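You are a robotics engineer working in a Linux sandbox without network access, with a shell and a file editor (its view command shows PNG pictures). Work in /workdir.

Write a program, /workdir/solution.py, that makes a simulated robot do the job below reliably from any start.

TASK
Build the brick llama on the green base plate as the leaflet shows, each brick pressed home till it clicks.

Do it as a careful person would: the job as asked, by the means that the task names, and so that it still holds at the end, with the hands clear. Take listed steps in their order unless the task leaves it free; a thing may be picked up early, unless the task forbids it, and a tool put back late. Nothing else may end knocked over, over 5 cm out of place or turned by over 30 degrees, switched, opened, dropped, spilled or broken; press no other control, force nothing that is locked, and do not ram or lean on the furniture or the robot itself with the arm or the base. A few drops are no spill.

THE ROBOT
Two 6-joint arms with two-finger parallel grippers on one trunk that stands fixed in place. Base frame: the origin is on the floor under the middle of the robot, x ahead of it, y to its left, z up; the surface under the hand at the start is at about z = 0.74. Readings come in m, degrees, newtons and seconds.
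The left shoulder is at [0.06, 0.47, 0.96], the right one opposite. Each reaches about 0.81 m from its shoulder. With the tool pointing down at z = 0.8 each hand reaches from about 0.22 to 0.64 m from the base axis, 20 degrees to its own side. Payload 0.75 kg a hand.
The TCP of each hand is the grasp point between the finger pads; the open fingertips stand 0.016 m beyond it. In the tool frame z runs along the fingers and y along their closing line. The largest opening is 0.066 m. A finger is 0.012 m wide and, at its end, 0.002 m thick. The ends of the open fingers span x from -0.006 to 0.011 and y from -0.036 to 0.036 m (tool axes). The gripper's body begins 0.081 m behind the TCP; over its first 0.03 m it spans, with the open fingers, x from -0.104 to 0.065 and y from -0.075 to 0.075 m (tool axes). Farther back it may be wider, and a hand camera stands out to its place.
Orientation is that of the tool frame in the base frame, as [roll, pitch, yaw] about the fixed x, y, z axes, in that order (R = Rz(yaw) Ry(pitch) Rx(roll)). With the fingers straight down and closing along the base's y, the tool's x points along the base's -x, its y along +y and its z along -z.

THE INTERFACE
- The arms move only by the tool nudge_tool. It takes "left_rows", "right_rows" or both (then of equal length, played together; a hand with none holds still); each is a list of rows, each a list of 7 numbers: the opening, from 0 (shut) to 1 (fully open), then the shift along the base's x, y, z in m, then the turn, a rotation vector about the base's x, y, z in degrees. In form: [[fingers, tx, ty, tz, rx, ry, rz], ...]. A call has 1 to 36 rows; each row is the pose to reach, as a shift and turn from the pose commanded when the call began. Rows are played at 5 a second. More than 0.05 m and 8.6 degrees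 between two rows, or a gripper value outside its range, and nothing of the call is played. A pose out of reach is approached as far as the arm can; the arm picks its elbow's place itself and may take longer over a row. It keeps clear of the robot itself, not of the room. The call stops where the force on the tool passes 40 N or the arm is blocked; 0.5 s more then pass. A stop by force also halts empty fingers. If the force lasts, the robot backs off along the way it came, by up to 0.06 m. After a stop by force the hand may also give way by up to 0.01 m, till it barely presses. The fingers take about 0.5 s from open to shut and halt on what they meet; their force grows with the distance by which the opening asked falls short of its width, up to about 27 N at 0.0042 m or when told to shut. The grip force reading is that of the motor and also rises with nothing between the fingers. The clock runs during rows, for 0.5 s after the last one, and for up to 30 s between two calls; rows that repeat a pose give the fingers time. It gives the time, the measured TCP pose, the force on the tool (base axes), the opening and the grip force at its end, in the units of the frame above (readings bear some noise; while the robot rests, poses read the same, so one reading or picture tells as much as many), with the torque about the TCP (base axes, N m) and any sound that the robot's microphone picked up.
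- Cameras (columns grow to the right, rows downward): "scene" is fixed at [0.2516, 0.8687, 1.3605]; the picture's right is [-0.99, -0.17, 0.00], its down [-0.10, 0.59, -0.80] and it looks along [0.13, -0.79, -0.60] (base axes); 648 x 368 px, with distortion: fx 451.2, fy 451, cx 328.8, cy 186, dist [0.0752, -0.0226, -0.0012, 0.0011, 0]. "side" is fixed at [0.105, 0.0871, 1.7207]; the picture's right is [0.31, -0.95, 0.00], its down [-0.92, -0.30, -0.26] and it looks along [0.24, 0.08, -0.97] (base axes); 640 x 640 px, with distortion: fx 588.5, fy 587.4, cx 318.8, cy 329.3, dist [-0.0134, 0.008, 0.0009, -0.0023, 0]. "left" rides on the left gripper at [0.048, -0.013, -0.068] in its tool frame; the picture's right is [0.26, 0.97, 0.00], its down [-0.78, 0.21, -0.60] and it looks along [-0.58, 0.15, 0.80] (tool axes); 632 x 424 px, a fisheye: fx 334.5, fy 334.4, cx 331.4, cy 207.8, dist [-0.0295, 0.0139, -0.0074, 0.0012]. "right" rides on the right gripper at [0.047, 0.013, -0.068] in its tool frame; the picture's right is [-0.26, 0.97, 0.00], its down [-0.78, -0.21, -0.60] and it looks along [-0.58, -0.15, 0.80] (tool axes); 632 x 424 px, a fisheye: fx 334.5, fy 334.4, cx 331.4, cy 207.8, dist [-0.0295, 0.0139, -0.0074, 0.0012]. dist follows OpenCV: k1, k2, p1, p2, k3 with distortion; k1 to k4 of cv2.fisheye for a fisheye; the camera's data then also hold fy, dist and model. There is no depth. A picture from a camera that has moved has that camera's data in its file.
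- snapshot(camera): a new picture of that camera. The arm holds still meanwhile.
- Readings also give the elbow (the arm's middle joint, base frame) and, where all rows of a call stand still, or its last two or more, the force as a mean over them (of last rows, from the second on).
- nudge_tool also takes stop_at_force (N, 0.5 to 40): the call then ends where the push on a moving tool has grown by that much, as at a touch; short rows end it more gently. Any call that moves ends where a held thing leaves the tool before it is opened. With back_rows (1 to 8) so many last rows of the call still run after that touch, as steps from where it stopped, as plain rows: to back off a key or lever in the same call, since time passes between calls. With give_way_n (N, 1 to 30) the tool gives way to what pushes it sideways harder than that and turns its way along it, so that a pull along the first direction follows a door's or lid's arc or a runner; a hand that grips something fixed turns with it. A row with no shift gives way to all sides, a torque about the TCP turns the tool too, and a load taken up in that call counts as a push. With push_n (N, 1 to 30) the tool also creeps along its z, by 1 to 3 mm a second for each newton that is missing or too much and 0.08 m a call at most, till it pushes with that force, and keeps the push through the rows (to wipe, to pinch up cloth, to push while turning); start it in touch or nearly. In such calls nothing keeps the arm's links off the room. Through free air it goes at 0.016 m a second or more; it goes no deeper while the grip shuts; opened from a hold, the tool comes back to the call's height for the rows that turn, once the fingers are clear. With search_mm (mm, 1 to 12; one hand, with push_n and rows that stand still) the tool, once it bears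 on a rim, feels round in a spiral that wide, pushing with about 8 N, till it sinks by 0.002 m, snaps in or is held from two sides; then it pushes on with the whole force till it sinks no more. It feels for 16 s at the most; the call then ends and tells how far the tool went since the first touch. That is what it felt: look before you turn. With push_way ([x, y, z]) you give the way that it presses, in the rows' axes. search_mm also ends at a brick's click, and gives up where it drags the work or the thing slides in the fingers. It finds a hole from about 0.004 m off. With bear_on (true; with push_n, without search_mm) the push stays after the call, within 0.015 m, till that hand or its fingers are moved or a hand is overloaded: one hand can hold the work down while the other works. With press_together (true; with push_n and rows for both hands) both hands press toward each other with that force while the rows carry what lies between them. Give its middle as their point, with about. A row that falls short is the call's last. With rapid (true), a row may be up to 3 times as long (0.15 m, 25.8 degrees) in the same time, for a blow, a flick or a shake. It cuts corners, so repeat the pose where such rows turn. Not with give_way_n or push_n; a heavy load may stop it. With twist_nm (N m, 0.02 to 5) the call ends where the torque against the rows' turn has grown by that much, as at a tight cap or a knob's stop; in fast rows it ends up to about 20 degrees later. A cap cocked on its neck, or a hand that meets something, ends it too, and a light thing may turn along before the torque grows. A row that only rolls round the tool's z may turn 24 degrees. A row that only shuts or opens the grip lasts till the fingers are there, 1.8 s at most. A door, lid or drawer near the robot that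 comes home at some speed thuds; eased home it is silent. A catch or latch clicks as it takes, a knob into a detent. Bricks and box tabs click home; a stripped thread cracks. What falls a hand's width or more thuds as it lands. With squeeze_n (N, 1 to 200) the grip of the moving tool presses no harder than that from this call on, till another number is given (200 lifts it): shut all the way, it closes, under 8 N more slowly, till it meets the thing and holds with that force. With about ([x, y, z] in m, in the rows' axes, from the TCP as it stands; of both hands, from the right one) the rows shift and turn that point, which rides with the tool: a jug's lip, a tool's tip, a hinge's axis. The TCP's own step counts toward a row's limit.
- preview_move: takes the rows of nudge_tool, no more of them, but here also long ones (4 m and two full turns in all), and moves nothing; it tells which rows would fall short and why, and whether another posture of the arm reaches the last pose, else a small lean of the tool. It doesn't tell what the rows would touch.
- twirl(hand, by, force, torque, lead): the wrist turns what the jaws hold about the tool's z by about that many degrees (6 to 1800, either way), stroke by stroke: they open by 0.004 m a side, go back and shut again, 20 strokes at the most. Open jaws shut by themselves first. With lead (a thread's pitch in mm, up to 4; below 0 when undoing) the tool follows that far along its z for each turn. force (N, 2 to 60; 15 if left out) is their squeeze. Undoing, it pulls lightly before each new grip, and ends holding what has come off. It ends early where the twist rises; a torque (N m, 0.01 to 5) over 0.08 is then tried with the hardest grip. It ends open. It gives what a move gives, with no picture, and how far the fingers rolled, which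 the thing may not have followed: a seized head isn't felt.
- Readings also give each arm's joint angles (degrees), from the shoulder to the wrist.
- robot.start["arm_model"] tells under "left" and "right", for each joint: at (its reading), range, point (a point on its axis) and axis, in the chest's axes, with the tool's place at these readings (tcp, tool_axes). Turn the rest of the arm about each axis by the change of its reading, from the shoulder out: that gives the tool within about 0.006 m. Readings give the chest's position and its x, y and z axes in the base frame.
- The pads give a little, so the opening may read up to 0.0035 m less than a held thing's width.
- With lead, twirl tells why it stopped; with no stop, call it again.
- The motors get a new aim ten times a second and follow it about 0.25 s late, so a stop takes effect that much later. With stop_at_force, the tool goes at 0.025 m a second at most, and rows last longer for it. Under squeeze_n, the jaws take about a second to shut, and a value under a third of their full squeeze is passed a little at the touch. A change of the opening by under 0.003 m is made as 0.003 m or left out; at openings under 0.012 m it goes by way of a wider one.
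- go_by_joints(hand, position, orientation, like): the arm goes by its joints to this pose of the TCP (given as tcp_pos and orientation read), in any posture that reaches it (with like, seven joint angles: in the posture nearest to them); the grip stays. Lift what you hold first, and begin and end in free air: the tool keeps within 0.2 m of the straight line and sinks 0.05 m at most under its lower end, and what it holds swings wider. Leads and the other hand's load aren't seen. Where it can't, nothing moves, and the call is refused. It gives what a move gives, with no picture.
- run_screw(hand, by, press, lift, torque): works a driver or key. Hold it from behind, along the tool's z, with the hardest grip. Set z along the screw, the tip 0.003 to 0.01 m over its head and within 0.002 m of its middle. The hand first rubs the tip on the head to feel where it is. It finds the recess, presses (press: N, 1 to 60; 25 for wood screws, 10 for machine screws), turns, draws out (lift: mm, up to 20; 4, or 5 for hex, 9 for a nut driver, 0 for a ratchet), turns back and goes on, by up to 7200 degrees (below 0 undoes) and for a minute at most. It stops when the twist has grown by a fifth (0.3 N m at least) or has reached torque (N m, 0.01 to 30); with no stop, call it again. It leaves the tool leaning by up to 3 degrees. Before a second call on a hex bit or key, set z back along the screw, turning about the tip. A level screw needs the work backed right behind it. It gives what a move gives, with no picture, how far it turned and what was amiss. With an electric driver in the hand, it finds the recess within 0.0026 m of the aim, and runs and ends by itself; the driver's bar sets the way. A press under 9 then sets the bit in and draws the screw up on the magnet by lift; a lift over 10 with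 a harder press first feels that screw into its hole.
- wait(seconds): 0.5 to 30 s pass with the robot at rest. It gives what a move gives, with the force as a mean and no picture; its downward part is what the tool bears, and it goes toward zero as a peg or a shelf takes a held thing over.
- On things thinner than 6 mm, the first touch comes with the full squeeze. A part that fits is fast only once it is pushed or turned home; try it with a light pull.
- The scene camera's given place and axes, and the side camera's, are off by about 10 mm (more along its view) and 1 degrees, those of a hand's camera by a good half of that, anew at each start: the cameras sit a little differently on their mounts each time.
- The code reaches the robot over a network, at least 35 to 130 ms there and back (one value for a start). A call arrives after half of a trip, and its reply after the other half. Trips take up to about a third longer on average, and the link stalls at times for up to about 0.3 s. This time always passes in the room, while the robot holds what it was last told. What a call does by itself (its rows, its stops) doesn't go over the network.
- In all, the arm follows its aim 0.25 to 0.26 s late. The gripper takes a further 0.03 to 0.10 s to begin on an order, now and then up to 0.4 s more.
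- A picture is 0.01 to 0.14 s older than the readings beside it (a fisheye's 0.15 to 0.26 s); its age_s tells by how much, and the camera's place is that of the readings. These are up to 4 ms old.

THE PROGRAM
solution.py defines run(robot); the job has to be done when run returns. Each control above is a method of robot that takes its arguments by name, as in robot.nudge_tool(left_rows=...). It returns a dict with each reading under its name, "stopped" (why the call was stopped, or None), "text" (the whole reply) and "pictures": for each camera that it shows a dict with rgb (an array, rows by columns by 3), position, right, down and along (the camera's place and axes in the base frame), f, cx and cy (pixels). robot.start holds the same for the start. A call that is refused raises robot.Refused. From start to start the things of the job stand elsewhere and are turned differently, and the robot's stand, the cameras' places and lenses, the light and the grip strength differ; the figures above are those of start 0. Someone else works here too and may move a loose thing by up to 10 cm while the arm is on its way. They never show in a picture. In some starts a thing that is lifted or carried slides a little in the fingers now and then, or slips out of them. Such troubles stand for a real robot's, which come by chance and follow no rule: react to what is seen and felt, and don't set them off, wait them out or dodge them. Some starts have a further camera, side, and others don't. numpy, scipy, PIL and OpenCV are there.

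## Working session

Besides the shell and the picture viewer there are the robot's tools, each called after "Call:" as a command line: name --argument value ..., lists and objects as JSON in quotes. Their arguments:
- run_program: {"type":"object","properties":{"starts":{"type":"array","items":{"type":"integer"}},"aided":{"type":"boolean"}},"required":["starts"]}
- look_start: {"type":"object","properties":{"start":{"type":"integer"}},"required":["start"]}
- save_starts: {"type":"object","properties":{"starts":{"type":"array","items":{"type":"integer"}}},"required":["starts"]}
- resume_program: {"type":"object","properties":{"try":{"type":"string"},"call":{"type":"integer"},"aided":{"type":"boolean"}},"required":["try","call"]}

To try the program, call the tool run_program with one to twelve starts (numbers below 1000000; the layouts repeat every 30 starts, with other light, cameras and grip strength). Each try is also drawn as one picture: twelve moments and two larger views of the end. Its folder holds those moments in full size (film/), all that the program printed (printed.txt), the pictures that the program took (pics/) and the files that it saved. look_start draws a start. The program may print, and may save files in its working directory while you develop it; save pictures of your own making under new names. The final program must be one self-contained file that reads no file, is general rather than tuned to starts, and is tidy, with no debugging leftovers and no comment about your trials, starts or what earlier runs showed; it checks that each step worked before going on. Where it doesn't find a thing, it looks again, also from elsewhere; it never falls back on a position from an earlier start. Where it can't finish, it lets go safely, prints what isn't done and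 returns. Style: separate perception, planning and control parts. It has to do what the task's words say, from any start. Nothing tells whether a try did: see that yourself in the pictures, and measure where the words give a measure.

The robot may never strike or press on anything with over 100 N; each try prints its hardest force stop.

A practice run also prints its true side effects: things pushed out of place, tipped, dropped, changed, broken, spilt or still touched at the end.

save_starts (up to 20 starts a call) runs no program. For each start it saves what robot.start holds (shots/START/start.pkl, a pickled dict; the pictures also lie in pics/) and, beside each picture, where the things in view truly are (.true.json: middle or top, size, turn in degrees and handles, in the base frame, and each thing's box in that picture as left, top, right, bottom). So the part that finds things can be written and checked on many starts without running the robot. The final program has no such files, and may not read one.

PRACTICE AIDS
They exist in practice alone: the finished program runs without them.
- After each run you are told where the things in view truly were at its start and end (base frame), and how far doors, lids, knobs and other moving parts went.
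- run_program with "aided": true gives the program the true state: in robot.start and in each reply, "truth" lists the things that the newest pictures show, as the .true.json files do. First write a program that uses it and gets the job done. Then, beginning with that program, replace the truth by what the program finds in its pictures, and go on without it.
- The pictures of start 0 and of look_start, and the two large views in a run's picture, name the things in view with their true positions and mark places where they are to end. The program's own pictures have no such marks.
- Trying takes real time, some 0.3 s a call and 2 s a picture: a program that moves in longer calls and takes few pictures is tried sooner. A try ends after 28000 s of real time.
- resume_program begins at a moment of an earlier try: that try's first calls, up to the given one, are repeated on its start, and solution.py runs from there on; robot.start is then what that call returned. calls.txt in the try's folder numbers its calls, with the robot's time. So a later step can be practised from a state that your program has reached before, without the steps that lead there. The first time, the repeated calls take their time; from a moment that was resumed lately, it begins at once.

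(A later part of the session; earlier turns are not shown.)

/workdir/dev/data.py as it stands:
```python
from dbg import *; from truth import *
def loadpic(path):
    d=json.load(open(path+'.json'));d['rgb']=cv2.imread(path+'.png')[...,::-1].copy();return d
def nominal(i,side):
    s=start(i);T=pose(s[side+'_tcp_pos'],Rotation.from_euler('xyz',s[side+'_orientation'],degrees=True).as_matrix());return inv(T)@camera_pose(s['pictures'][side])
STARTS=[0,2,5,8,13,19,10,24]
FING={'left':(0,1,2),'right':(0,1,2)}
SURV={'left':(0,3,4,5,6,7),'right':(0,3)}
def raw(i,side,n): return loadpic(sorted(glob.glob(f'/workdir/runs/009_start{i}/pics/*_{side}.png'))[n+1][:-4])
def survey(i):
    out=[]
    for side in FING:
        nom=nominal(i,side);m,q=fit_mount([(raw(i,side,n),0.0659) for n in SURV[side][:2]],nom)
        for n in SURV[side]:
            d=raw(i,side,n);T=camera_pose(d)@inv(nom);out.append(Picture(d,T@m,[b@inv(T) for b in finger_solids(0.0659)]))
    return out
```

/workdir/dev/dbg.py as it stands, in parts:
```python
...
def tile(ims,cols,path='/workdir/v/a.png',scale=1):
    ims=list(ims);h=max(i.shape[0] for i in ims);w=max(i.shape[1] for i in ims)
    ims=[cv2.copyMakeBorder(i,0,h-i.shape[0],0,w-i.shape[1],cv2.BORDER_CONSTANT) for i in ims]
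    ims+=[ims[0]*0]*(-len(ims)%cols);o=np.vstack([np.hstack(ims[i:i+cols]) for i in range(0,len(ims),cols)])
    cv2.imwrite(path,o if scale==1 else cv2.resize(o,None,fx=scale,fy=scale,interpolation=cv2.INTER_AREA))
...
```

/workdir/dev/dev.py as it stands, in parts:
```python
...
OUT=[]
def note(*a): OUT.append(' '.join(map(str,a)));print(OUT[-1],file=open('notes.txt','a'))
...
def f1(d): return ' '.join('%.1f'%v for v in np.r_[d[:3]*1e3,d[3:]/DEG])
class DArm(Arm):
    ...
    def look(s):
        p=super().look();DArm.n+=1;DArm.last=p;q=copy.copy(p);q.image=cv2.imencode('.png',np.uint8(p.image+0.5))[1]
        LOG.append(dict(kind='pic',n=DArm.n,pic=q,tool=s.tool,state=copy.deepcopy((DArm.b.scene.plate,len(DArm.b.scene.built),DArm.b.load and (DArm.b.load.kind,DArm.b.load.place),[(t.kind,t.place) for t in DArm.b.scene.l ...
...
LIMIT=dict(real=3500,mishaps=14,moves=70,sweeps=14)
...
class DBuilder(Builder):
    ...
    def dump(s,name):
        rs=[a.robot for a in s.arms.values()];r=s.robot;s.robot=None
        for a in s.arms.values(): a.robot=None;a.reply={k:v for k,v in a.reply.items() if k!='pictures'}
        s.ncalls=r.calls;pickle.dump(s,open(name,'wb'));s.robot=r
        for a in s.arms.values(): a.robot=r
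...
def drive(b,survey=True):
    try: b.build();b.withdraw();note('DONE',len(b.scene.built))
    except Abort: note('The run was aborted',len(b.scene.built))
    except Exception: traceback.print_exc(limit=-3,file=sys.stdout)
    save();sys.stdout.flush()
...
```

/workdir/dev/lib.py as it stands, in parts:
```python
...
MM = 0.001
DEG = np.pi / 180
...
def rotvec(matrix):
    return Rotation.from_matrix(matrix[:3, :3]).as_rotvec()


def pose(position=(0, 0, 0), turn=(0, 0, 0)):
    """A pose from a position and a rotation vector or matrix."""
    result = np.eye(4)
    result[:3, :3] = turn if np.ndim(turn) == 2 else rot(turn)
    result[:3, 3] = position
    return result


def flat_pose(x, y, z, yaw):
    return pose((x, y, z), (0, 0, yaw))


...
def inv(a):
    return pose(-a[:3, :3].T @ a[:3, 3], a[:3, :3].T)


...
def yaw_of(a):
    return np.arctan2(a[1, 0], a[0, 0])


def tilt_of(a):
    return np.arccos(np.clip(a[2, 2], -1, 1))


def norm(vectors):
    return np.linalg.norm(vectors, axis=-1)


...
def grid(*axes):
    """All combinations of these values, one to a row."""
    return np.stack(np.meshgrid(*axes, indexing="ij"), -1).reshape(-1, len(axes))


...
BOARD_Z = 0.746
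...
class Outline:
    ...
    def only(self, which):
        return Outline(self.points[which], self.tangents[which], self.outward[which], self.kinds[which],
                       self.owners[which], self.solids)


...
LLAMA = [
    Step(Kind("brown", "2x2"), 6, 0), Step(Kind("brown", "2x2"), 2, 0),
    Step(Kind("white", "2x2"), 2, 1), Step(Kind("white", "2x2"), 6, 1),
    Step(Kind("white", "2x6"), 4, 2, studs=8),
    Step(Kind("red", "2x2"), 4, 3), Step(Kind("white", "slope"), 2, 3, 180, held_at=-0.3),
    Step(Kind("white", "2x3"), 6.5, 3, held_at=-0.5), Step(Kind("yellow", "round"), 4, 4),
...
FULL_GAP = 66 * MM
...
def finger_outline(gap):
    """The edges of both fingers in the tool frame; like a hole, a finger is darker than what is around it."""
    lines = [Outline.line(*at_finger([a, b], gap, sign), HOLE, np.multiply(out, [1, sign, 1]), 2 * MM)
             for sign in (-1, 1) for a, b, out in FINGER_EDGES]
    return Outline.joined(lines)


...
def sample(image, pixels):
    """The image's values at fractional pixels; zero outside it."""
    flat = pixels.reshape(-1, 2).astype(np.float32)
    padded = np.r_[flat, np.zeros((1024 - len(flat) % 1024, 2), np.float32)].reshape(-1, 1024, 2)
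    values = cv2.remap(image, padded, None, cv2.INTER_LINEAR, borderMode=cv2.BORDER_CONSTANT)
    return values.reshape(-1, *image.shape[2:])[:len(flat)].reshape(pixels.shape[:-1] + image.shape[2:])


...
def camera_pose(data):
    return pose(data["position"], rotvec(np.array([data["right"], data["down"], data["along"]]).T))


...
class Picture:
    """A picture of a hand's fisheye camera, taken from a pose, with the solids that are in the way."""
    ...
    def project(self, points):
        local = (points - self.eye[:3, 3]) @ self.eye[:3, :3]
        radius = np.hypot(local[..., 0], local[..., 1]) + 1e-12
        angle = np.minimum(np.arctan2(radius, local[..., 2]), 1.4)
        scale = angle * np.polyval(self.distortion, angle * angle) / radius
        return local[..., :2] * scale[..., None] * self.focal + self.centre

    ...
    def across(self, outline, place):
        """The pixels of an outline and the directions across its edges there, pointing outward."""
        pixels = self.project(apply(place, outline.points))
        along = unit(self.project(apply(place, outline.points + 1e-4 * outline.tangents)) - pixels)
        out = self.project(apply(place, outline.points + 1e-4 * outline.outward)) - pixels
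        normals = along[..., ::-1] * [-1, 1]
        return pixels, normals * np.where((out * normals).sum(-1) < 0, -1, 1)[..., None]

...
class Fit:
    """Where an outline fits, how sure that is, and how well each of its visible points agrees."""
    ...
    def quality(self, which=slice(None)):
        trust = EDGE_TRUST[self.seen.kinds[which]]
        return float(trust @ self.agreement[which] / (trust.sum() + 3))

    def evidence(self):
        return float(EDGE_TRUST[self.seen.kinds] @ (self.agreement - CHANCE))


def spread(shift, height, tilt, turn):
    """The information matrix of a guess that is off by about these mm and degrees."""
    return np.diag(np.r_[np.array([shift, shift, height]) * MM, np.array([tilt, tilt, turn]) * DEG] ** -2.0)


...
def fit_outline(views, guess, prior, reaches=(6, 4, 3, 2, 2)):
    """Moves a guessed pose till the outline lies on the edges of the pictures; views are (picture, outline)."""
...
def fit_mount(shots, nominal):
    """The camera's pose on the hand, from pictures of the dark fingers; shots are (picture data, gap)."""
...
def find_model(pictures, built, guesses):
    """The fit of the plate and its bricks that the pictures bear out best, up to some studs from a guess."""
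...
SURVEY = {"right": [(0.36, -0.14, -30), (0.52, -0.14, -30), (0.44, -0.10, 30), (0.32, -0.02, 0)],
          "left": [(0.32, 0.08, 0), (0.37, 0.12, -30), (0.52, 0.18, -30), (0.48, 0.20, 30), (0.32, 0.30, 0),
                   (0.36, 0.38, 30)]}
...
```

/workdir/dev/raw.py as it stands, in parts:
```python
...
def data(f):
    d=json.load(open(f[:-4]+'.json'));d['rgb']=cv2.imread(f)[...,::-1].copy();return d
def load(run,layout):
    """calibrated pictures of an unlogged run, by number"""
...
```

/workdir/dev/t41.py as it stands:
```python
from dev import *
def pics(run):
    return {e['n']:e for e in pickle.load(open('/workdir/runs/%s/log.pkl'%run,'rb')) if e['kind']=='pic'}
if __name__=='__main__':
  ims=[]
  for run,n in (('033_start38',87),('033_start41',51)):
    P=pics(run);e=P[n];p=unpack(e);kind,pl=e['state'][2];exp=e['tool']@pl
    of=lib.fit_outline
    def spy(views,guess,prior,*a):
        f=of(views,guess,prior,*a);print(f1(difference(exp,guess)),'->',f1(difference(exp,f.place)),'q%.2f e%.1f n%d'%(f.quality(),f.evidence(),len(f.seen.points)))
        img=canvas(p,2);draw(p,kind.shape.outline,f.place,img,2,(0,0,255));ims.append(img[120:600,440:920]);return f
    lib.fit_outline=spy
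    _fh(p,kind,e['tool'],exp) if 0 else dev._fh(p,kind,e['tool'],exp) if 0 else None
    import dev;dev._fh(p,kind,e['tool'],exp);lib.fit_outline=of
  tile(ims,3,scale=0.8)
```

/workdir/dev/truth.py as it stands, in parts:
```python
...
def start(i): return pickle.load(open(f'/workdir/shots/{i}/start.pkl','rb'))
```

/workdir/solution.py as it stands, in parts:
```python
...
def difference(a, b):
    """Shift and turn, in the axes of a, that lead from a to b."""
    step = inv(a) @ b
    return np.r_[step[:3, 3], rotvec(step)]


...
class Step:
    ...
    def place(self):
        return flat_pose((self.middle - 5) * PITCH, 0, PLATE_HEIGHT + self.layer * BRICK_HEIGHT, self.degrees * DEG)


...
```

```bash
cd /workdir
cat > dev/s205.py <<'E'
import sys; sys.path.insert(0,'/workdir/dev')
from dev import *
class B(DBuilder):
    def seize(s,place,grasp,room):
        try: super().seize(place,grasp,room)
        finally:
            note('    seize',s.arm.side,'err',f1(difference(place@grasp.approach,s.arm.tool)),'gap %.1f'%(s.arm.gap*1e3),'width %.1f'%(grasp.width*1e3),'place',(place[:3,3]*1e3).round(1),'F',s.arm.force,'grip',s.arm.reply[s.arm.side+'_grasp_force'])
            s.arm.look()
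def run(robot):
    LIMIT.update(mishaps=2,moves=3)
    drive(B(robot))
    print('\n'.join(OUT))
E
cp dev/s205.py solution.py
```

```text
(no output)
```

Call:
run_program --starts '[205]' --aided true

```text
start 205: the program ran to its end; ended at 102 s after 32 calls; force stops 0; side effects: none; picture: runs/064_start205/film.png
truly, at the start (base frame, m): green base plate middle [0.439, 0.016, 0.751], turned -174.0 degrees; brown two-by-two brick middle [0.588, -0.049, 0.758], turned -143.0 degrees; brown two-by-two brick middle [0.463, -0.155, 0.758], turned 12.0 degrees; white two-by-two brick middle [0.428, 0.134, 0.758], turned 86.0 degrees; white two-by-two brick middle [0.353, -0.062, 0.758], turned 178.0 degrees; white two-by-six brick middle [0.475, 0.216, 0.758], turned 46.0 degrees; white two-by-two sloped brick middle [0.32, 0.317, 0.755], turned 101.0 degrees; red two-by-two brick middle [0.61, 0.214, 0.758], turned -140.0 degrees; white two-by-three brick middle [0.594, -0.159, 0.758], turned 33.0 degrees; yellow round brick middle [0.304, 0.082, 0.758], turned -22.0 degrees; pink two-by-two brick middle [0.301, 0.149, 0.758], turned 117.0 degrees; white two-by-two brick middle [0.443, 0.303, 0.758], turned 12.0 degrees; beige two-by-three brick middle [0.319, -0.146, 0.758], turned -159.0 degrees; white two-by-two sloped brick middle [0.522, 0.112, 0.758], turned -160.0 degrees; brown one-by-two brick middle [0.327, 0.22, 0.758], turned 141.0 degrees; tennis ball middle [0.461, 0.422, 0.778], turned 112.0 degrees
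truly, at the end (base frame, m): green base plate middle [0.439, 0.016, 0.751], turned -174.0 degrees; brown two-by-two brick middle [0.588, -0.049, 0.758], turned -143.0 degrees; brown two-by-two brick middle [0.463, -0.155, 0.758], turned 12.0 degrees; white two-by-two brick middle [0.428, 0.134, 0.758], turned 86.0 degrees; white two-by-two brick middle [0.353, -0.062, 0.758], turned 178.0 degrees; white two-by-six brick middle [0.475, 0.216, 0.758], turned 46.0 degrees; white two-by-two sloped brick middle [0.32, 0.317, 0.755], turned 101.0 degrees; red two-by-two brick middle [0.61, 0.214, 0.758], turned -140.0 degrees; white two-by-three brick middle [0.594, -0.159, 0.758], turned 33.0 degrees; yellow round brick middle [0.304, 0.082, 0.758], turned -22.0 degrees; pink two-by-two brick middle [0.301, 0.149, 0.758], turned 117.0 degrees; white two-by-two brick middle [0.443, 0.303, 0.758], turned 12.0 degrees; beige two-by-three brick middle [0.319, -0.146, 0.758], turned -159.0 degrees; white two-by-two sloped brick middle [0.522, 0.112, 0.758], turned -160.0 degrees; brown one-by-two brick middle [0.327, 0.22, 0.758], turned 141.0 degrees; tennis ball middle [0.461, 0.422, 0.778], turned 112.0 degrees
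Traceback (most recent call last):
  File "/workdir/dev/lib.py", line 2488, in build
    self.carry_out(move)
    ~~~~~~~~~~~~~~^^^^^^
  File "/workdir/dev/dev.py", line 84, in carry_out
    s.dump('state_%03d.pkl'%s.robot.calls)
    ~~~~~~^^^^^^^^^^^^^^^^^^^^^^^^^^^^^^^^
  File "/workdir/dev/dev.py", line 72, in dump
    s.ncalls=r.calls;pickle.dump(s,open(name,'wb'));s.robot=r
                     ~~~~~~~~~~~^^^^^^^^^^^^^^^^^^^
_pickle.PicklingError: Can't pickle <class '<run_path>.B'>: import of module '<run_path>' failed
moves 0 pics 0 pops 0 looks 0 real 214

cal [ 0.23  0.36 -0.22 -1.07 -0.23  0.68]   0.16   0.64   1.17  -0.27   0.12   0.06
cal [-0.03  1.21  0.09 -1.54 -1.65  0.71]  -0.47   0.86   0.78  -0.12  -0.27  -0.13
misfit ---- leaflet 0.684 missing [] n 14 plate (array([440.7 ,  14.91, 746.21]), np.float64(5.953349436807731))
```

```bash
cd /workdir && cp dev/cand_061.py solution.py && cat src/e_calibrate.py
```

```text
# ----- Calibration -----

class Eye:
    """Where an arm's tool and camera truly are, given the angles that its motors read.

    Its errors are the six joints' offsets, then the shift and turn of the camera on its mount.
    """

    def __init__(self, kinematics, mount):
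        self.kinematics = kinematics
        self.mount = mount
        self.errors = np.zeros(12)

    @property
    def offsets(self):
        return self.errors[:6]

    def tool(self, angles):
        return self.kinematics.tool(angles + self.offsets)

    def camera(self, angles):
        return self.tool(angles) @ self.mount @ pose(self.errors[6:9], self.errors[9:])


@dataclass(eq=False)
class Shot:
    """A picture with the arm's readings, and the things found in it."""

    eye: Eye
    angles: np.ndarray
    picture: Picture
    things: list = field(default_factory=list)

    def correct(self):
        """Moves the picture and its things to where the eye's present errors put them."""
        change = self.eye.camera(self.angles) @ inv(self.picture.eye)
        self.picture.eye = change @ self.picture.eye
        self.picture.blockers = [planes @ inv(change) for planes in self.picture.blockers]
        for thing in self.things:
            thing.place = change @ thing.place


def landmarks_of(shots):
    """Groups the clear findings of the shots by thing, as lists of (number of the shot, thing, its place)."""
    findings = [(k, t) for k, shot in enumerate(shots) for t in shot.things if t.evidence > 15 and t.quality > 0.45]
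    groups = []
    for k, thing in sorted(findings, key=lambda finding: -finding[1].evidence):
        options = []
        for group in groups:
            _, first, there = group[0]
            if first.kind == thing.kind and all(k != other for other, _, _ in group):
                place = thing.kind.shape.turned_like(thing.place, there)
                step = difference(there, place)
                options.append((norm(step[:2]) / (35 * MM) + abs(step[5]) / (25 * DEG), group, place))
        misfit, group, place = min(options, key=lambda option: option[0], default=(2, None, None))
        if misfit < 1:
            group.append((k, thing, place))
        else:
            groups.append([(k, thing, thing.place)])
    return groups


def calibrate(shots):
    """Finds the joint and mount errors with which all shots show the same things, lying on the board."""
    eyes = list(dict.fromkeys(shot.eye for shot in shots))
    groups = landmarks_of(shots)
    if not groups:
        return
    sightings = [(k, n, thing.kind.shape.box[[0, 3, 5, 6]], place)
                 for n, group in enumerate(groups) for k, thing, place in group]
    which_shot, which_group, corners = (np.array([sighting[i] for sighting in sightings]) for i in range(3))
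    rays = unit(np.array([apply(inv(shots[k].picture.eye) @ place, box) for k, _, box, place in sightings]))
    error_size = np.tile(np.repeat([2 * DEG, 0.7 * MM, 0.3 * DEG], [6, 3, 3]), len(eyes))
    count = len(error_size)

    def adopt(values):
        for eye, errors in zip(eyes, values[:count].reshape(-1, 12)):
            eye.errors = errors

    def misfit(values, width):
        adopt(values)
        marks = values[count:].reshape(-1, 6)
        turns = Rotation.from_euler("xyz", marks[:, 3:]).as_matrix()
        points = corners @ turns[which_group].transpose(0, 2, 1) + marks[which_group, None, :3]
        cameras = np.array([inv(shot.eye.camera(shot.angles)) for shot in shots])
        seen = (unit(apply(cameras[which_shot], points)) - rays).reshape(len(rays), -1) / 0.002
        lying = (marks[:, 2:5] - [BOARD_Z, 0, 0]) / [0.4 * MM, 0.5 * DEG, 0.5 * DEG]
        softened = [part / np.sqrt(1 + (norm(part)[:, None] / width) ** 2) for part in (seen, lying)]
        return np.r_[softened[0].ravel(), softened[1].ravel(), values[:count] / error_size]

    values = np.r_[np.concatenate([eye.errors for eye in eyes]),
                   np.ravel([(*group[0][2][:2, 3], BOARD_Z, 0, 0, yaw_of(group[0][2])) for group in groups])]
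    for width in (100, 15, 4):
        values = least_squares(misfit, values, x_scale=0.01, max_nfev=8, args=(width,)).x
    adopt(values)
    for shot in shots:
        shot.correct()
```

```bash
cd /workdir/dev && cat t47.py | head -30; cat t6.py | head -20; cat > t76.py <<'E'
from raw import *
run='063_start205'
P,eyes=load(run,205%30)
for s,e in eyes.items(): print(s,np.round(e.errors[:6]/DEG,2),np.round(e.errors[6:9]*1e3,2),np.round(e.errors[9:]/DEG,2),'mount',np.round(e.mount[:3,3]*1e3,1))
g=flat_pose(0.439,0.016,BOARD_Z,-174*DEG)
for n,b in [(50,0),(54,0),(81,1),(83,1),(92,1),(94,1),(97,1),(105,1),(107,1),(110,1),(123,1),(137,1),(150,1),(162,1)]:
    p=P(n);f=find_model([p],LLAMA[:b],[g,flat_pose(0.454,0.015,BOARD_Z,-175*DEG)])
    print(n,(f.place[:3,3]*1e3).round(1),round(yaw_of(f.place)/DEG,1),'tilt',round(tilt_of(f.place)/DEG,1),'q',round(f.quality(),2),round(f.evidence()),'eye',(p.eye[:3,3]*1e3).round())
E
time python3 t76.py
```

```text
from t41 import *
def scene_at(e):
    sc=Scene();pl,nb,ld,loose=e['state'];sc.plate=pl;sc.built=LLAMA[:nb];sc.leaflet_x=0.7;sc.plate_seen=True;return sc
def show(ts): return '; '.join('%s %s t%.0f q%.2f e%.0f v%.2f'%(t.kind,(t.place[:3,3]*1e3).round(),tilt_of(t.place)/DEG,t.quality,t.evidence,t.view) for t in ts)
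if __name__=='__main__':
  for run,n,c,f in (('034_start39',90,(0.35,0.21),[]),('034_start57',77,(0.35,0.07),[]),('034_start57',14,(0.44,0.015),['white 2x2','brown 1x2']),('034_start57',17,(0.32,0.02),['brown 1x2'])):
    e=pics(run)[n];sc=scene_at(e);t=time.time()
    print(n,show(sc.look_over(unpack(e),np.array([*c,0.746]),0.17 if f else 0.08,[Kind(*k.split()) for k in f])),'%.1fs'%(time.time()-t))
from data import *; import time
NAME={'two-by-two sloped':'slope','two-by-two':'2x2','two-by-three':'2x3','two-by-six':'2x6','one-by-two':'1x2','round':'round','base plate':'plate'}
def tkind(t):
    for k,v in NAME.items():
        if k in t['name']: return Kind(t['name'].split()[0],v)
def body(shape): 
    g=grid(*[np.linspace(-1,1,n) for n in(5,5)],np.linspace(0.2,1,3))*np.r_[shape.half-0.003,shape.height-0.001];return g[(g@shape.planes[:,:3].T+shape.planes[:,3]<-0.0005).all(1)]
if __name__=='__main__':
  rows=[]
  for i in range(30):
    st=start(i);tr=[(tkind(t),t) for t in things(i) if tkind(t)]
    from t3 import spic
    for p in ([spic(i,'left'),spic(i,'right')]+(survey(i)[::2] if i in STARTS else [])):
        c=p.eye[:2,3];O=Overhead(p,np.maximum(c-[0.15,0.25],AREA[0]),np.minimum(c+[0.3,0.25],AREA[1]))
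        px=O.image[O.clear][::7];lg=np.log(px+8);blue=lg[:,2]-lg[:,0];mat=np.median(px[(blue>0.25)&(lg[:,2]-lg[:,1]>0.1)],0)
        for k,t in tr:
            T=tpose(t)
            if t['tilt']>3 or not p.shows(apply(T,k.shape.corners),0.006).all() or norm(T[:2,3]-c)>0.22: continue
            ms=[O.match(k.shape,T@flat_pose(0,0,0,a*DEG),0.026) for a in(-6,-3,0,3,6)];s,T=max(ms,key=lambda m:m[0])
            f=fit_outline([(p,k.shape.outline)],T,spread(3,8,3,4),(4,3,2,2))
right [ 0.26  0.54 -0.36 -1.1   0.06  0.65] [-0.48  1.1   1.17] [-0.29  0.06  0.15] mount [ 53.4  16.6 -71.7]
left [ 0.74 -0.09  0.17 -2.59 -0.45  1.87] [0.31 1.6  1.33] [-0.36 -0.22 -0.14] mount [ 29.3  -8.9 -54.5]
50 [439.2  13.8 745. ] -174.1 tilt 0.2 q 0.68 269 eye [257.  -1. 961.]
54 [438.8  13.1 744.4] -173.8 tilt 0.4 q 0.65 340 eye [303. 185. 954.]
81 [438.6  13.6 745. ] -173.8 tilt 0.4 q 0.73 463 eye [362.  29. 958.]
83 [438.   13.7 744.8] -173.6 tilt 0.3 q 0.8 386 eye [413.  56. 900.]
92 [440.3  13.1 744.4] -174.1 tilt 0.1 q 0.74 431 eye [358. -18. 950.]
94 [440.3  13.  744.5] -174.1 tilt 0.3 q 0.72 454 eye [363.  27. 962.]
97 [440.2  13.5 744.5] -173.9 tilt 0.3 q 0.8 377 eye [410.  54. 900.]
105 [441.1  12.8 744.6] -174.1 tilt 0.2 q 0.75 453 eye [372.  39. 954.]
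107 [441.7  12.9 744.8] -174.1 tilt 0.4 q 0.74 475 eye [364.  28. 959.]
110 [441.4  13.4 744.6] -173.9 tilt 0.2 q 0.8 388 eye [414.  56. 899.]
123 [444.8  12.7 744.8] -174.1 tilt 0.3 q 0.8 387 eye [414.  53. 899.]
137 [446.   12.9 744.5] -174.2 tilt 0.3 q 0.8 382 eye [413.  51. 900.]
150 [448.5  12.7 744.8] -174.3 tilt 0.2 q 0.8 389 eye [421.  55. 897.]
162 [450.8  12.9 744.6] -174.6 tilt 0.2 q 0.8 387 eye [419.  53. 898.]
real	1m42.005s
user	2m46.964s
sys	0m0.521s
```

```bash
cd /workdir && sed -n 1,135p src/c_fit.py; grep -n "def fit_mount" -A45 src/c_fit.py
```

```text
# =============================================================================
# Perception
# =============================================================================

# ----- Pictures and edge fitting -----

def sample(image, pixels):
    """The image's values at fractional pixels; zero outside it."""
    flat = pixels.reshape(-1, 2).astype(np.float32)
    padded = np.r_[flat, np.zeros((1024 - len(flat) % 1024, 2), np.float32)].reshape(-1, 1024, 2)
    values = cv2.remap(image, padded, None, cv2.INTER_LINEAR, borderMode=cv2.BORDER_CONSTANT)
    return values.reshape(-1, *image.shape[2:])[:len(flat)].reshape(pixels.shape[:-1] + image.shape[2:])


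def hidden(points, eye, planes, margin=-0.3 * MM):
    """Which points a convex solid, grown by the margin, hides from the eye."""
    here = points @ planes[:, :3].T + planes[:, 3] - margin
    there = planes[:, :3] @ eye + planes[:, 3] - margin
    with np.errstate(divide="ignore", invalid="ignore"):
        crossing = here / (here - there)
    enters = np.where(here > 0, np.where(there < 0, crossing, 2), 0).max(1)
    leaves = np.where((here <= 0) & (there > 0), crossing, 1).min(1)
    return enters < leaves


def facing(outline, eye):
    """The part of an outline that its own thing does not hide from the eye; a rim seen edge-on is a plain edge."""
    sight = unit(eye - outline.points)
    outward, axial = ((v * sight).sum(1) for v in (outline.outward, np.cross(outline.outward, outline.tangents)))
    edge_on = (outline.kinds == RIM) & (abs(axial) < 0.3)
    clear = np.select([outline.kinds == FOOT, outline.kinds == HOLE, outline.kinds == LIMB, edge_on],
                      [outward > 0.25, abs(axial) > 0.25, abs(outward) < 0.09, outward > 0], True)
    for planes in outline.solids:
        clear[clear] = ~hidden(outline.points[clear], eye, planes)
    return replace(outline, kinds=np.where(edge_on, EDGE, outline.kinds)).only(clear)


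def camera_pose(data):
    return pose(data["position"], rotvec(np.array([data["right"], data["down"], data["along"]]).T))


# Colours as red, blue and brightness against the play board's, in the terms of hue_of: plain, in shade and in glare.
PALETTE = {"board": [(0, 0, 0)], "black": [(0.23, -0.20, -0.45)], "teal": [(-0.40, -0.20, 0)],
           "green": [(-0.66, -0.73, -0.10)], "red": [(1.30, -0.21, -0.32)],
           "white": [(0.23, -0.22, 0.06), (0.21, -0.20, -0.12)], "beige": [(0.33, -0.47, 0), (0.30, -0.43, -0.16)],
           "pink": [(0.70, 0.02, -0.04), (0.80, -0.02, -0.20)], "yellow": [(0.57, -1.35, -0.05), (0.50, -0.85, -0.08)],
           "brown": [(0.54, -0.41, -0.27), (0.37, -0.22, -0.38), (0.40, -0.24, -0.16)]}
COLOUR_NAMES = np.array([name for name, hues in PALETTE.items() for _ in hues])
COLOUR_HUES = np.concatenate(list(PALETTE.values()))


def hue_of(rgb):
    red, green, blue = np.moveaxis(np.log(np.asarray(rgb, float) + 8), -1, 0)
    return np.stack([red - green, blue - green, 0.3 * green], -1)


def board_hue(data):
    """The hue of the blue play board, which tells the camera's colour cast."""
    hues = hue_of(np.asarray(data["rgb"])[::4, ::4]).reshape(-1, 3)
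    hue = np.array([-0.28, 0.2, 1.42])
    for width in (0.2, 0.12):
        alike = hues[norm(hues - hue) < width]
        hue = np.median(alike, 0) if len(alike) > 200 else hue
    return hue


class Picture:
    """A picture of a hand's fisheye camera, taken from a pose, with the solids that are in the way."""

    def __init__(self, data, eye, blockers=(), cast=None):
        self.focal = np.array([data["f"], data["fy"]])
        self.centre = np.array([data["cx"], data["cy"]])
        self.distortion = np.r_[np.array(data["dist"])[::-1], 1]
        self.image = cv2.GaussianBlur(np.asarray(data["rgb"], np.float32), (0, 0), 0.7)
        self.size = np.array(self.image.shape[1::-1])
        self.eye = eye
        self.blockers = list(blockers)
        self.cast = board_hue(data) if cast is None else cast

    def behind(self, solids):
        """The same picture with more in the way."""
        other = copy.copy(self)
        other.blockers = self.blockers + list(solids)
        return other

    def colours(self, rgb):
        return COLOUR_NAMES[norm((hue_of(rgb) - self.cast)[..., None, :] - COLOUR_HUES).argmin(-1)]

    def colours_at(self, points):
        return self.colours(sample(self.image, self.project(points)))

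    def project(self, points):
        local = (points - self.eye[:3, 3]) @ self.eye[:3, :3]
        radius = np.hypot(local[..., 0], local[..., 1]) + 1e-12
        angle = np.minimum(np.arctan2(radius, local[..., 2]), 1.4)
        scale = angle * np.polyval(self.distortion, angle * angle) / radius
        return local[..., :2] * scale[..., None] * self.focal + self.centre

    def shows(self, points, margin=1 * MM):
        """Which points are in the frame and not behind a blocker."""
        pixels = self.project(points)
        clear = ((pixels > 4) & (pixels < self.size - 5)).all(-1)
        for planes in self.blockers:
            clear[clear] = ~hidden(points[clear], self.eye[:3, 3], planes, margin)
        return clear

    def visible(self, outline, place):
        """The part of an outline that can be seen when its thing is at that place."""
        seen = facing(outline, apply(inv(place), self.eye[:3, 3]))
        return seen.only(self.shows(apply(place, seen.points)))

    def across(self, outline, place):
        """The pixels of an outline and the directions across its edges there, pointing outward."""
        pixels = self.project(apply(place, outline.points))
        along = unit(self.project(apply(place, outline.points + 1e-4 * outline.tangents)) - pixels)
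        out = self.project(apply(place, outline.points + 1e-4 * outline.outward)) - pixels
        normals = along[..., ::-1] * [-1, 1]
        return pixels, normals * np.where((out * normals).sum(-1) < 0, -1, 1)[..., None]

    def find_edges(self, pixels, normals, kinds, reach):
        """How far along each normal the picture's nearest strong edge lies, and its clearness from 0 to 1."""
        steps = np.arange(-reach - 1, reach + 1.01, 0.5)
        line = pixels[:, None] + steps[None, :, None] * normals[:, None]
        aside = (normals[:, ::-1] * [-1, 1])[:, None]
        profile = sum(sample(self.image, line + k * aside) for k in (-1, 0, 1)) / 3
        profile /= profile.mean((1, 2), keepdims=True) + 20
        strength = edge_strength(profile[:, 2:] - profile[:, :-2], kinds[:, None])
        steps = steps[2:-2]
        before, here, after = strength[:, :-2], strength[:, 1:-1], strength[:, 2:]
        peaks = np.where((here >= before) & (here > after), np.maximum(here, 0), 0)
        best = np.arange(len(pixels)), np.argmax(peaks * np.exp(-(steps / reach) ** 2), 1)
        curve = np.minimum(before[best] - 2 * here[best] + after[best], -1e-6)
        offsets = steps[best[1]] + np.clip(0.25 * (before[best] - after[best]) / curve, -0.5, 0.5)
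240:def fit_mount(shots, nominal):
241-    """The camera's pose on the hand, from pictures of the dark fingers; shots are (picture data, gap)."""
242-    views = [(Picture(data, nominal), finger_outline(gap)) for data, gap in shots]
243-    steps = np.arange(-14, 14.1, 2) * MM
244-    shifts = grid(steps, steps, steps)
245-    places = np.tile(np.eye(4), (len(shifts), 1, 1))
246-    places[:, :3, 3] = shifts
247-    score = -(norm(shifts) / (60 * MM)) ** 2
248-    for picture, outline in views:
249-        pixels, normals = picture.across(outline.only(slice(None, None, 2)), places)
250-        light = np.log(picture.image.max(2) + 10)
251-        score += np.clip(sample(light, pixels + 6 * normals) - sample(light, pixels - 6 * normals), -0.5, 0.5).mean(1)
252-    fits = [fit_outline(views, places[i], spread(5, 5, 0.5, 0.5), (8, 5, 3, 2, 2)) for i in np.argsort(-score)[:6]]
253-    return inv(max(fits, key=Fit.quality).place) @ nominal
```

```bash
cd /workdir/dev && sed -n 136,239p ../src/c_fit.py; grep -n "def finger_outline" -B28 -A22 ../src/b_kit.py; cat dbg.py | head -40
```

```text
        return offsets, clearness(peaks[best])


def edge_strength(change, kinds):
    """A hole is darker than what is around it and a stud's rim is brighter; other edges may be either."""
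    brighter = change.mean(-1)
    return np.where(kinds == HOLE, brighter, np.where(kinds == RIM, -brighter, np.sqrt((change ** 2).mean(-1))))


def clearness(strength):
    strength = np.maximum(strength, 0)
    return strength ** 2 / (strength ** 2 + 0.04 ** 2)


# How much each sort of edge counts, and how well an outline agrees with a picture by mere chance.
EDGE_TRUST = np.array([1.0, 1.0, 0.6, 0.3, 1.0])
CHANCE = 0.3


@dataclass
class Fit:
    """Where an outline fits, how sure that is, and how well each of its visible points agrees."""

    place: np.ndarray
    information: np.ndarray
    seen: Outline
    agreement: np.ndarray

    def quality(self, which=slice(None)):
        trust = EDGE_TRUST[self.seen.kinds[which]]
        return float(trust @ self.agreement[which] / (trust.sum() + 3))

    def evidence(self):
        return float(EDGE_TRUST[self.seen.kinds] @ (self.agreement - CHANCE))


def spread(shift, height, tilt, turn):
    """The information matrix of a guess that is off by about these mm and degrees."""
    return np.diag(np.r_[np.array([shift, shift, height]) * MM, np.array([tilt, tilt, turn]) * DEG] ** -2.0)


def claims(pixels, normals, kinds, offsets):
    """The share that each point of an outline has in the edge that it found; a nearer point takes it away."""
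    found = pixels + offsets[:, None] * normals
    pairs = KDTree(pixels).query_pairs(10, output_type="ndarray")
    own, other = np.r_[pairs, pairs[:, ::-1]].T
    step = found[own] - pixels[other]
    across = abs((step * normals[other]).sum(1))
    rival = (abs((normals[own] * normals[other]).sum(1)) > 0.9) & (norm(step) ** 2 - across ** 2 < 6 ** 2)
    rival &= (kinds[other] != FOOT) & (kinds[own] + kinds[other] != HOLE + RIM)
    taken = np.bincount(own, rival & (across < abs(offsets[own]) - 0.5), len(pixels)) > 0
    shared = np.bincount(own, rival * ~taken[other] * np.exp(-(norm(found[own] - found[other]) / 3) ** 2), len(pixels))
    return ~taken / (1 + shared)


def fit_outline(views, guess, prior, reaches=(6, 4, 3, 2, 2)):
    """Moves a guessed pose till the outline lies on the edges of the pictures; views are (picture, outline)."""
    place = guess
    for reach in reaches:
        found = []
        for picture, outline in views:
            seen = picture.visible(outline, place)
            pixels, normals = picture.across(seen, place)
            offsets, clear = picture.find_edges(pixels, normals, seen.kinds, reach)
            trust = clear * EDGE_TRUST[seen.kinds] * claims(pixels, normals, seen.kinds, offsets)
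            found.append((picture, seen, normals, (pixels * normals).sum(1) + offsets, clear, trust))
        for width in (0.5, 0.33, 0.25):
            information, pull, agreement = prior.copy(), prior @ difference(place, guess), []
            for picture, seen, normals, goal, clear, trust in found:
                points = apply(place, seen.points)
                at, *nudged = [(picture.project(points + 1e-5 * step) * normals).sum(1)
                               for step in (np.zeros(3), *place[:3, :3].T)]
                slope = (np.array(nudged) - at).T * 1e5
                tolerance = np.hypot(width * reach, 0.2 * MM * norm(slope))
                slope = np.c_[slope, np.cross(seen.points, slope)]
                error = goal - at
                weight = trust / (1 + (error / tolerance) ** 2) ** 2 / (reach / 2) ** 2
                information += slope.T @ (slope * weight[:, None])
                pull += slope.T @ (weight * error)
                agreement.append(clear * np.exp(-error ** 2))
            step = np.linalg.solve(information, pull)
            place = place @ pose(step[:3], step[3:])
    seen = found[0][1] if len(found) == 1 else Outline.joined([entry[1] for entry in found])
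    return Fit(place, information, seen, np.concatenate(agreement))


def best_guesses(picture, outline, expected, guesses):
    """The two of a stack of poses near the expected one that put most of the outline on edges."""
    seen = picture.visible(outline, expected)
    seen = seen.only(slice(None, None, len(seen.points) // 250 + 1))
    _, normals = picture.across(seen, expected)
    pixels = picture.project(apply(guesses, seen.points))
    soft = cv2.GaussianBlur(picture.image, (0, 0), 1.3)
    outer, inner = (sample(soft, pixels + step * normals) for step in (2, -2))
    change = (outer - inner) / ((outer + inner).mean(-1, keepdims=True) + 40)
    return guesses[np.argsort(-clearness(edge_strength(change, seen.kinds)) @ EDGE_TRUST[seen.kinds])[:2]]


def fit_among(picture, outline, expected, guesses, prior):
    """The best fit that starts from the expected pose or from the most promising of a stack of guesses."""
    starts = [expected, *best_guesses(picture, outline, expected, guesses)]
    return max((fit_outline([(picture, outline)], start, prior) for start in starts), key=Fit.evidence)


202-KINDS = list(dict.fromkeys(step.kind for step in LLAMA))
203-
204-
205-def model_parts(steps):
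206-    """The plate and the bricks of these steps, as shapes with their poses on the plate."""
207-    return [(PLATE.shape, np.eye(4))] + [(step.kind.shape, step.place) for step in steps]
208-
209-
210-def model_outline(steps):
211-    return Outline.joined([shape.outline.moved(place) for shape, place in model_parts(steps)])
212-
213-
214-# A finger in the tool frame, in mm, with y counted outward from its gripping face.
215-FINGER_EDGES = [((8.4, 0.4, 16), (-0.3, 0.3, 16), (0, -1, 0)),
216-                ((-0.3, 0.3, 16), (-13.6, 4.0, -20), (-1, -1, 0)),
217-                ((9.5, 2.5, 16), (16.5, 18.5, -20), (1, 1, 1))]
218-FINGER_SECTIONS = [(16, (-0.5, 9.5), (0, 2.5)), (-20, (-14, 17), (2.5, 18.5)), (-72, (-35, 34), (0, 43))]
219-FULL_GAP = 66 * MM
220-FINGERTIP = np.array([4.0, 0.0, 16.0]) * MM
221-# The rest of the hand as boxes, in mm: finger rail, brackets, camera and wrist.
222-HAND_BOXES = [((-40, 40), (-76, 76), (-130, -76)), ((-104, 65), (-32, 32), (-140, -81)),
223-              ((32, 66), (-28, 28), (-81, -58)), ((-40, 40), (-40, 40), (-240, -140))]
224-
225-
226-def at_finger(points_mm, gap, sign):
227-    return (np.asarray(points_mm, float) * MM + [0, gap / 2, 0]) * [1, sign, 1]
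228-
229-
230:def finger_outline(gap):
231-    """The edges of both fingers in the tool frame; like a hole, a finger is darker than what is around it."""
232-    lines = [Outline.line(*at_finger([a, b], gap, sign), HOLE, np.multiply(out, [1, sign, 1]), 2 * MM)
233-             for sign in (-1, 1) for a, b, out in FINGER_EDGES]
234-    return Outline.joined(lines)
235-
236-
237-def finger_solids(gap):
238-    sections = [grid(xs, ys, [z]) for z, xs, ys in FINGER_SECTIONS]
239-    return [hull_planes(at_finger(np.r_[a, b], gap, sign))
240-            for sign in (-1, 1) for a, b in zip(sections, sections[1:])]
241-
242-
243-def box_skin(ranges, spacing):
244-    """Points on the surface of a box that is given by its ranges along x, y and z."""
245-    points = grid(*[np.linspace(low, high, int((high - low) / spacing) + 2) for low, high in ranges])
246-    return points[(np.isclose(points, points.min(0)) | np.isclose(points, points.max(0))).any(1)]
247-
248-
249-@lru_cache
250-def hand_points(gap):
251-    """Points on the hand in the tool frame, each with the room that it is to keep around it."""
252-    heights, xs, ys = (np.array(column)[::-1] for column in zip(*FINGER_SECTIONS))
import sys,pickle; sys.path.insert(0,'/workdir/dev')
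from lib import *
np.set_printoptions(suppress=True,linewidth=200,precision=2)
def canvas(pic,k=2,gamma=0.7):
    return cv2.resize((255*(np.clip(pic.image[...,::-1],0,255)/255)**gamma).astype(np.uint8),None,fx=k,fy=k,interpolation=cv2.INTER_CUBIC)
def draw(pic,outline,T,img=None,k=2,col=None,raw=False):
    img=canvas(pic,k) if img is None else img
    s=outline if raw else pic.visible(outline,T)
    for u,K in zip(pic.project(apply(T,s.points)),s.kinds):
        if abs(u).max()<5000: cv2.circle(img,tuple(((u+0.5)*k*16-8).astype(int).tolist()),20,col or [(0,0,255),(0,255,255),(255,0,255),(255,255,0)][K],-1,cv2.LINE_AA,4)
    return img
def shade_blockers(pic,img,k=2):
    uv=grid(np.arange(0,pic.size[0],4.),np.arange(0,pic.size[1],4.));P=pic.eye[:3,3]+pic.rays(uv)*0.3
    for u in uv[~pic.shows(P)]: cv2.circle(img,(int(u[0]*k),int(u[1]*k)),1,(0,200,0),-1)
    return img
def tile(ims,cols,path='/workdir/v/a.png',scale=1):
    ims=list(ims);h=max(i.shape[0] for i in ims);w=max(i.shape[1] for i in ims)
    ims=[cv2.copyMakeBorder(i,0,h-i.shape[0],0,w-i.shape[1],cv2.BORDER_CONSTANT) for i in ims]
    ims+=[ims[0]*0]*(-len(ims)%cols);o=np.vstack([np.hstack(ims[i:i+cols]) for i in range(0,len(ims),cols)])
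    cv2.imwrite(path,o if scale==1 else cv2.resize(o,None,fx=scale,fy=scale,interpolation=cv2.INTER_AREA))
def tpose(t): return flat_pose(*t['centre'][:2],t['foot_top_z'][0],np.radians(t['yaw']))
def fmt(d): return ' '.join('%6.2f'%v for v in np.r_[d[:3]*1e3,d[3:]/DEG])
def extra(rep): return [l for l in rep['text'].split('\n') if l and not l.startswith(('clock','left_','right_','chest','left joints','right joints','stops so far'))]
```

```bash
cd /workdir/dev && cat > t77.py <<'E'
from raw import *
def survey_data(run):
    d0={s:data('/workdir/runs/%s/pics/000_%s.png'%(run,s)) for s in SURVEY}
    fs=[f for f in sorted(glob.glob('/workdir/runs/%s/pics/*.png'%run)) if f.split('/')[-1][:3]!='000'][:10]
    return {s:[(data(f),FULL_GAP*(0.8 if k%2 else 1)) for k,f in enumerate([f for f in fs if s in f.split('/')[-1]])] for s in SURVEY}
def nominal(layout,s):
    st=truth.start(layout);T=pose(st[s+'_tcp_pos'],Rotation.from_euler('xyz',st[s+'_orientation'],degrees=True).as_matrix());return inv(T)@camera_pose(st['pictures'][s])
if __name__=='__main__':
  ims=[]
  for run in ('063_start205','064_start205'):
    sd=survey_data(run)
    for s in SURVEY:
        nom=nominal(25,s);m=fit_mount(sd[s],nom);print(run,s,(nom[:3,3]*1e3).round(1),(m[:3,3]*1e3).round(1),np.round(rotvec(m@inv(nom))/DEG,2))
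        if s=='left':
            for d,g in sd[s][:2]:
                p=Picture(d,m);im=np.uint8(np.clip(255*(d['rgb'][...,::-1]/255.)**0.55,0,255)).copy()
                for x,y in p.project(finger_outline(g).points): cv2.circle(im,(int(x),int(y)),1,(0,0,255),-1)
                ims.append(im)
  cv2.imwrite('/tmp/m205.png',np.vstack([np.hstack(ims[:2]),np.hstack(ims[2:])]))
E
python3 t77.py; python3 -c "
from dev import *
sh=pickle.load(open('/workdir/runs/064_start205/shots.pkl','rb'))
for e in dict.fromkeys(s.eye for s in sh): print((e.mount[:3,3]*1e3).round(1))"
```

```text
063_start205 right [ 47.   12.  -67.9] [ 53.4  16.6 -71.7] [ 0.08  0.12 -0.23]
063_start205 left [ 46.6 -12.1 -67.9] [ 29.3  -8.9 -54.5] [-0.13  0.23 -0.33]
064_start205 right [ 47.   12.  -67.9] [ 53.4  16.6 -71.7] [ 0.08  0.11 -0.23]
064_start205 left [ 46.6 -12.1 -67.9] [ 29.5  -8.8 -55.5] [-0.24  0.25 -0.32]
[ 53.4  16.7 -71.8]
[ 32.2  -6.2 -66.8]
```

View /tmp/m205.png

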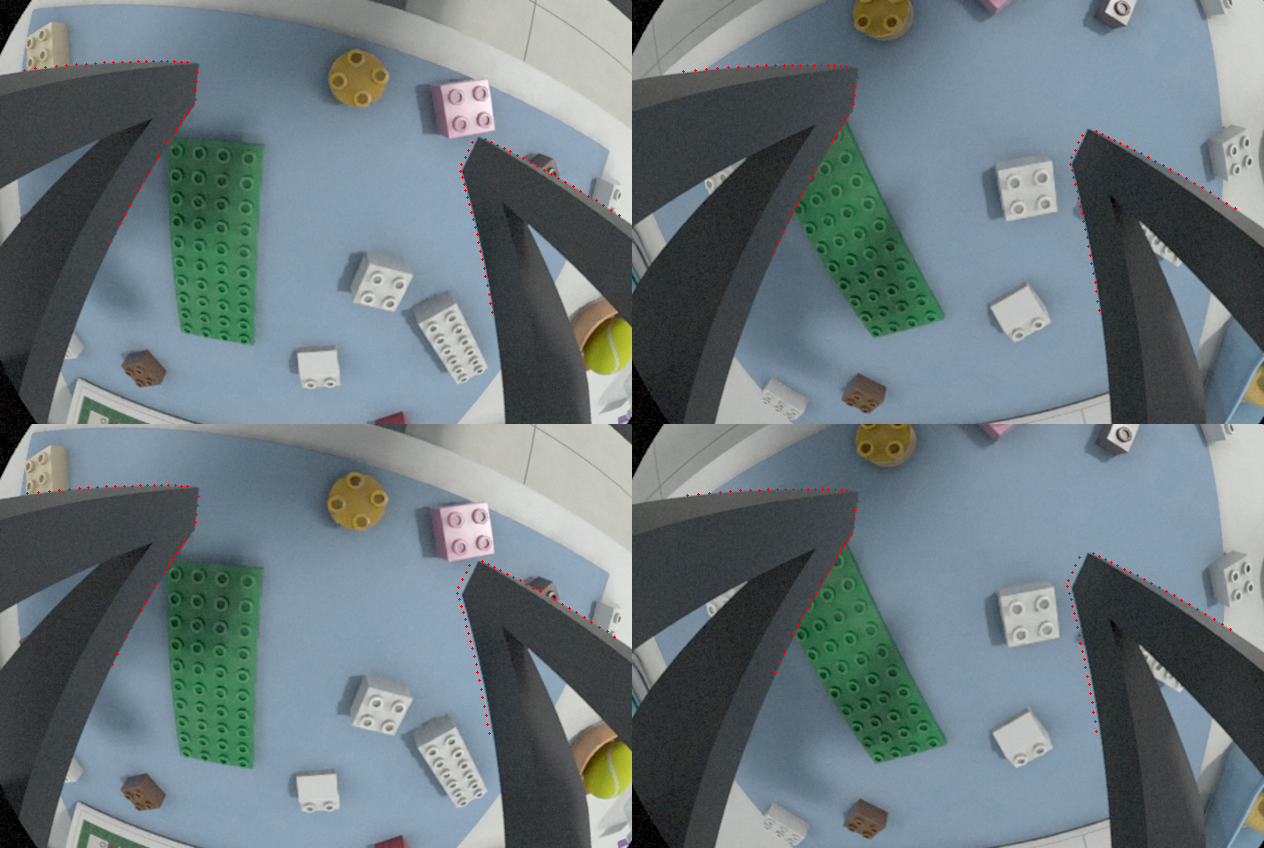

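```bash
cd /workdir/dev && nproc && cat > t78.py <<'E'
from t77 import *
from multiprocessing import Pool
def old(shots,nominal):
    views=[(Picture(d,nominal),finger_outline(g)) for d,g in shots]
    steps=np.arange(-14,14.1,2)*MM;shifts=grid(steps,steps,steps);places=np.tile(np.eye(4),(len(shifts),1,1));places[:,:3,3]=shifts
    score=-(norm(shifts)/(60*MM))**2
    for picture,outline in views:
        pixels,normals=picture.across(outline.only(slice(None,None,2)),places);light=np.log(picture.image.max(2)+10)
        score+=np.clip(sample(light,pixels+6*normals)-sample(light,pixels-6*normals),-0.5,0.5).mean(1)
    fits=[fit_outline(views,places[i],spread(5,5,0.5,0.5),(8,5,3,2,2)) for i in np.argsort(-score)[:6]]
    return max(fits,key=Fit.quality)
def new(shots,nominal):
    views=[(Picture(d,nominal),finger_outline(g)) for d,g in shots]
    def darkest(shifts,reach):
        places=np.tile(np.eye(4),(len(shifts),1,1));places[:,:3,3]=shifts;score=0
        for picture,outline in views[:2] if reach>5 else views:
            pixels,normals=picture.across(outline.only(slice(None,None,2)),places);light=np.log(picture.image.max(2)+10)
            score+=np.clip(sample(light,pixels+reach*normals)-sample(light,pixels-reach*normals),-0.5,0.5).mean(1)
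        return shifts[np.argsort(-score)]
    wide=np.arange(-24,24.1,2)*MM;fine=np.arange(-1,1.1,2/3)[:4]*0+np.array([-2/3,0,2/3,0])*MM
    rough=darkest(grid(wide,wide,wide),6)[:60]
    f=np.array([-2/3,0,2/3])*MM
    best=darkest(np.concatenate(rough[:,None]+grid(f,f,f)),3)
    fits=[fit_outline(views,pose(s),spread(5,5,0.5,0.5),(8,5,3,2,2)) for s in [*best[:3],*rough[:3]]]
    return max(fits,key=Fit.quality)
def job(run):
    cv2.setNumThreads(1)
    try: sd=survey_data(run)
    except Exception as e: return []
    n=int(run.split('start')[1]);out=[]
    for s in SURVEY:
        if len(sd[s])!=len(SURVEY[s]): continue
        nom=nominal(n%30,s);t=time.time();a=old(sd[s],nom);t1=time.time();b=new(sd[s],nom)
        out.append((run,s,a.place,a.quality(),b.place,b.quality(),t1-t,time.time()-t1))
    return out
if __name__=='__main__':
    runs=sorted(r for r in os.listdir('/workdir/runs') if r[:3] in('045','046','047','052','054','061','062','063','064') and os.path.exists('/workdir/runs/%s/pics'%r))
    with Pool(3) as p: R=sum(p.map(job,runs),[])
    pickle.dump(R,open('/tmp/t78.pkl','wb'))
    print(len(runs),len(R),'times',np.mean([r[6:] for r in R],0))
    print('old q pct',np.percentile([r[3] for r in R],[0,1,5,25,50,95]),'new',np.percentile([r[5] for r in R],[0,1,5,25,50,95]))
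    S=np.array([r[4][:3,3] for r in R])*1e3;print('shift mean',S.mean(0),'sd',S.std(0),'min',S.min(0),'max',S.max(0))
    for r in R:
        d=norm(inv(r[2])[:3,3]-inv(r[4])[:3,3])*1e3
        if d>0.5 or min(r[3],r[5])<0.55: print(r[0],r[1],'old',(r[2][:3,3]*1e3).round(1),'%.2f'%r[3],'new',(r[4][:3,3]*1e3).round(1),'%.2f'%r[5],'d %.1f'%d)
E
OMP_NUM_THREADS=1 OPENBLAS_NUM_THREADS=1 timeout 570 python3 t78.py
```

```text
2
81 162 times [0.78 1.26]
old q pct [0.59 0.75 0.87 0.9  0.91 0.95] new [0.84 0.84 0.87 0.9  0.91 0.95]
shift mean [-0.93  0.28  0.66] sd [5.   3.73 5.19] min [-10.66  -8.52 -13.97] max [17.18  9.17 12.42]
064_start205 left old [ 16.8  -3.7 -12.5] 0.59 new [ 17.2  -3.4 -14. ] 0.84 d 1.6
```

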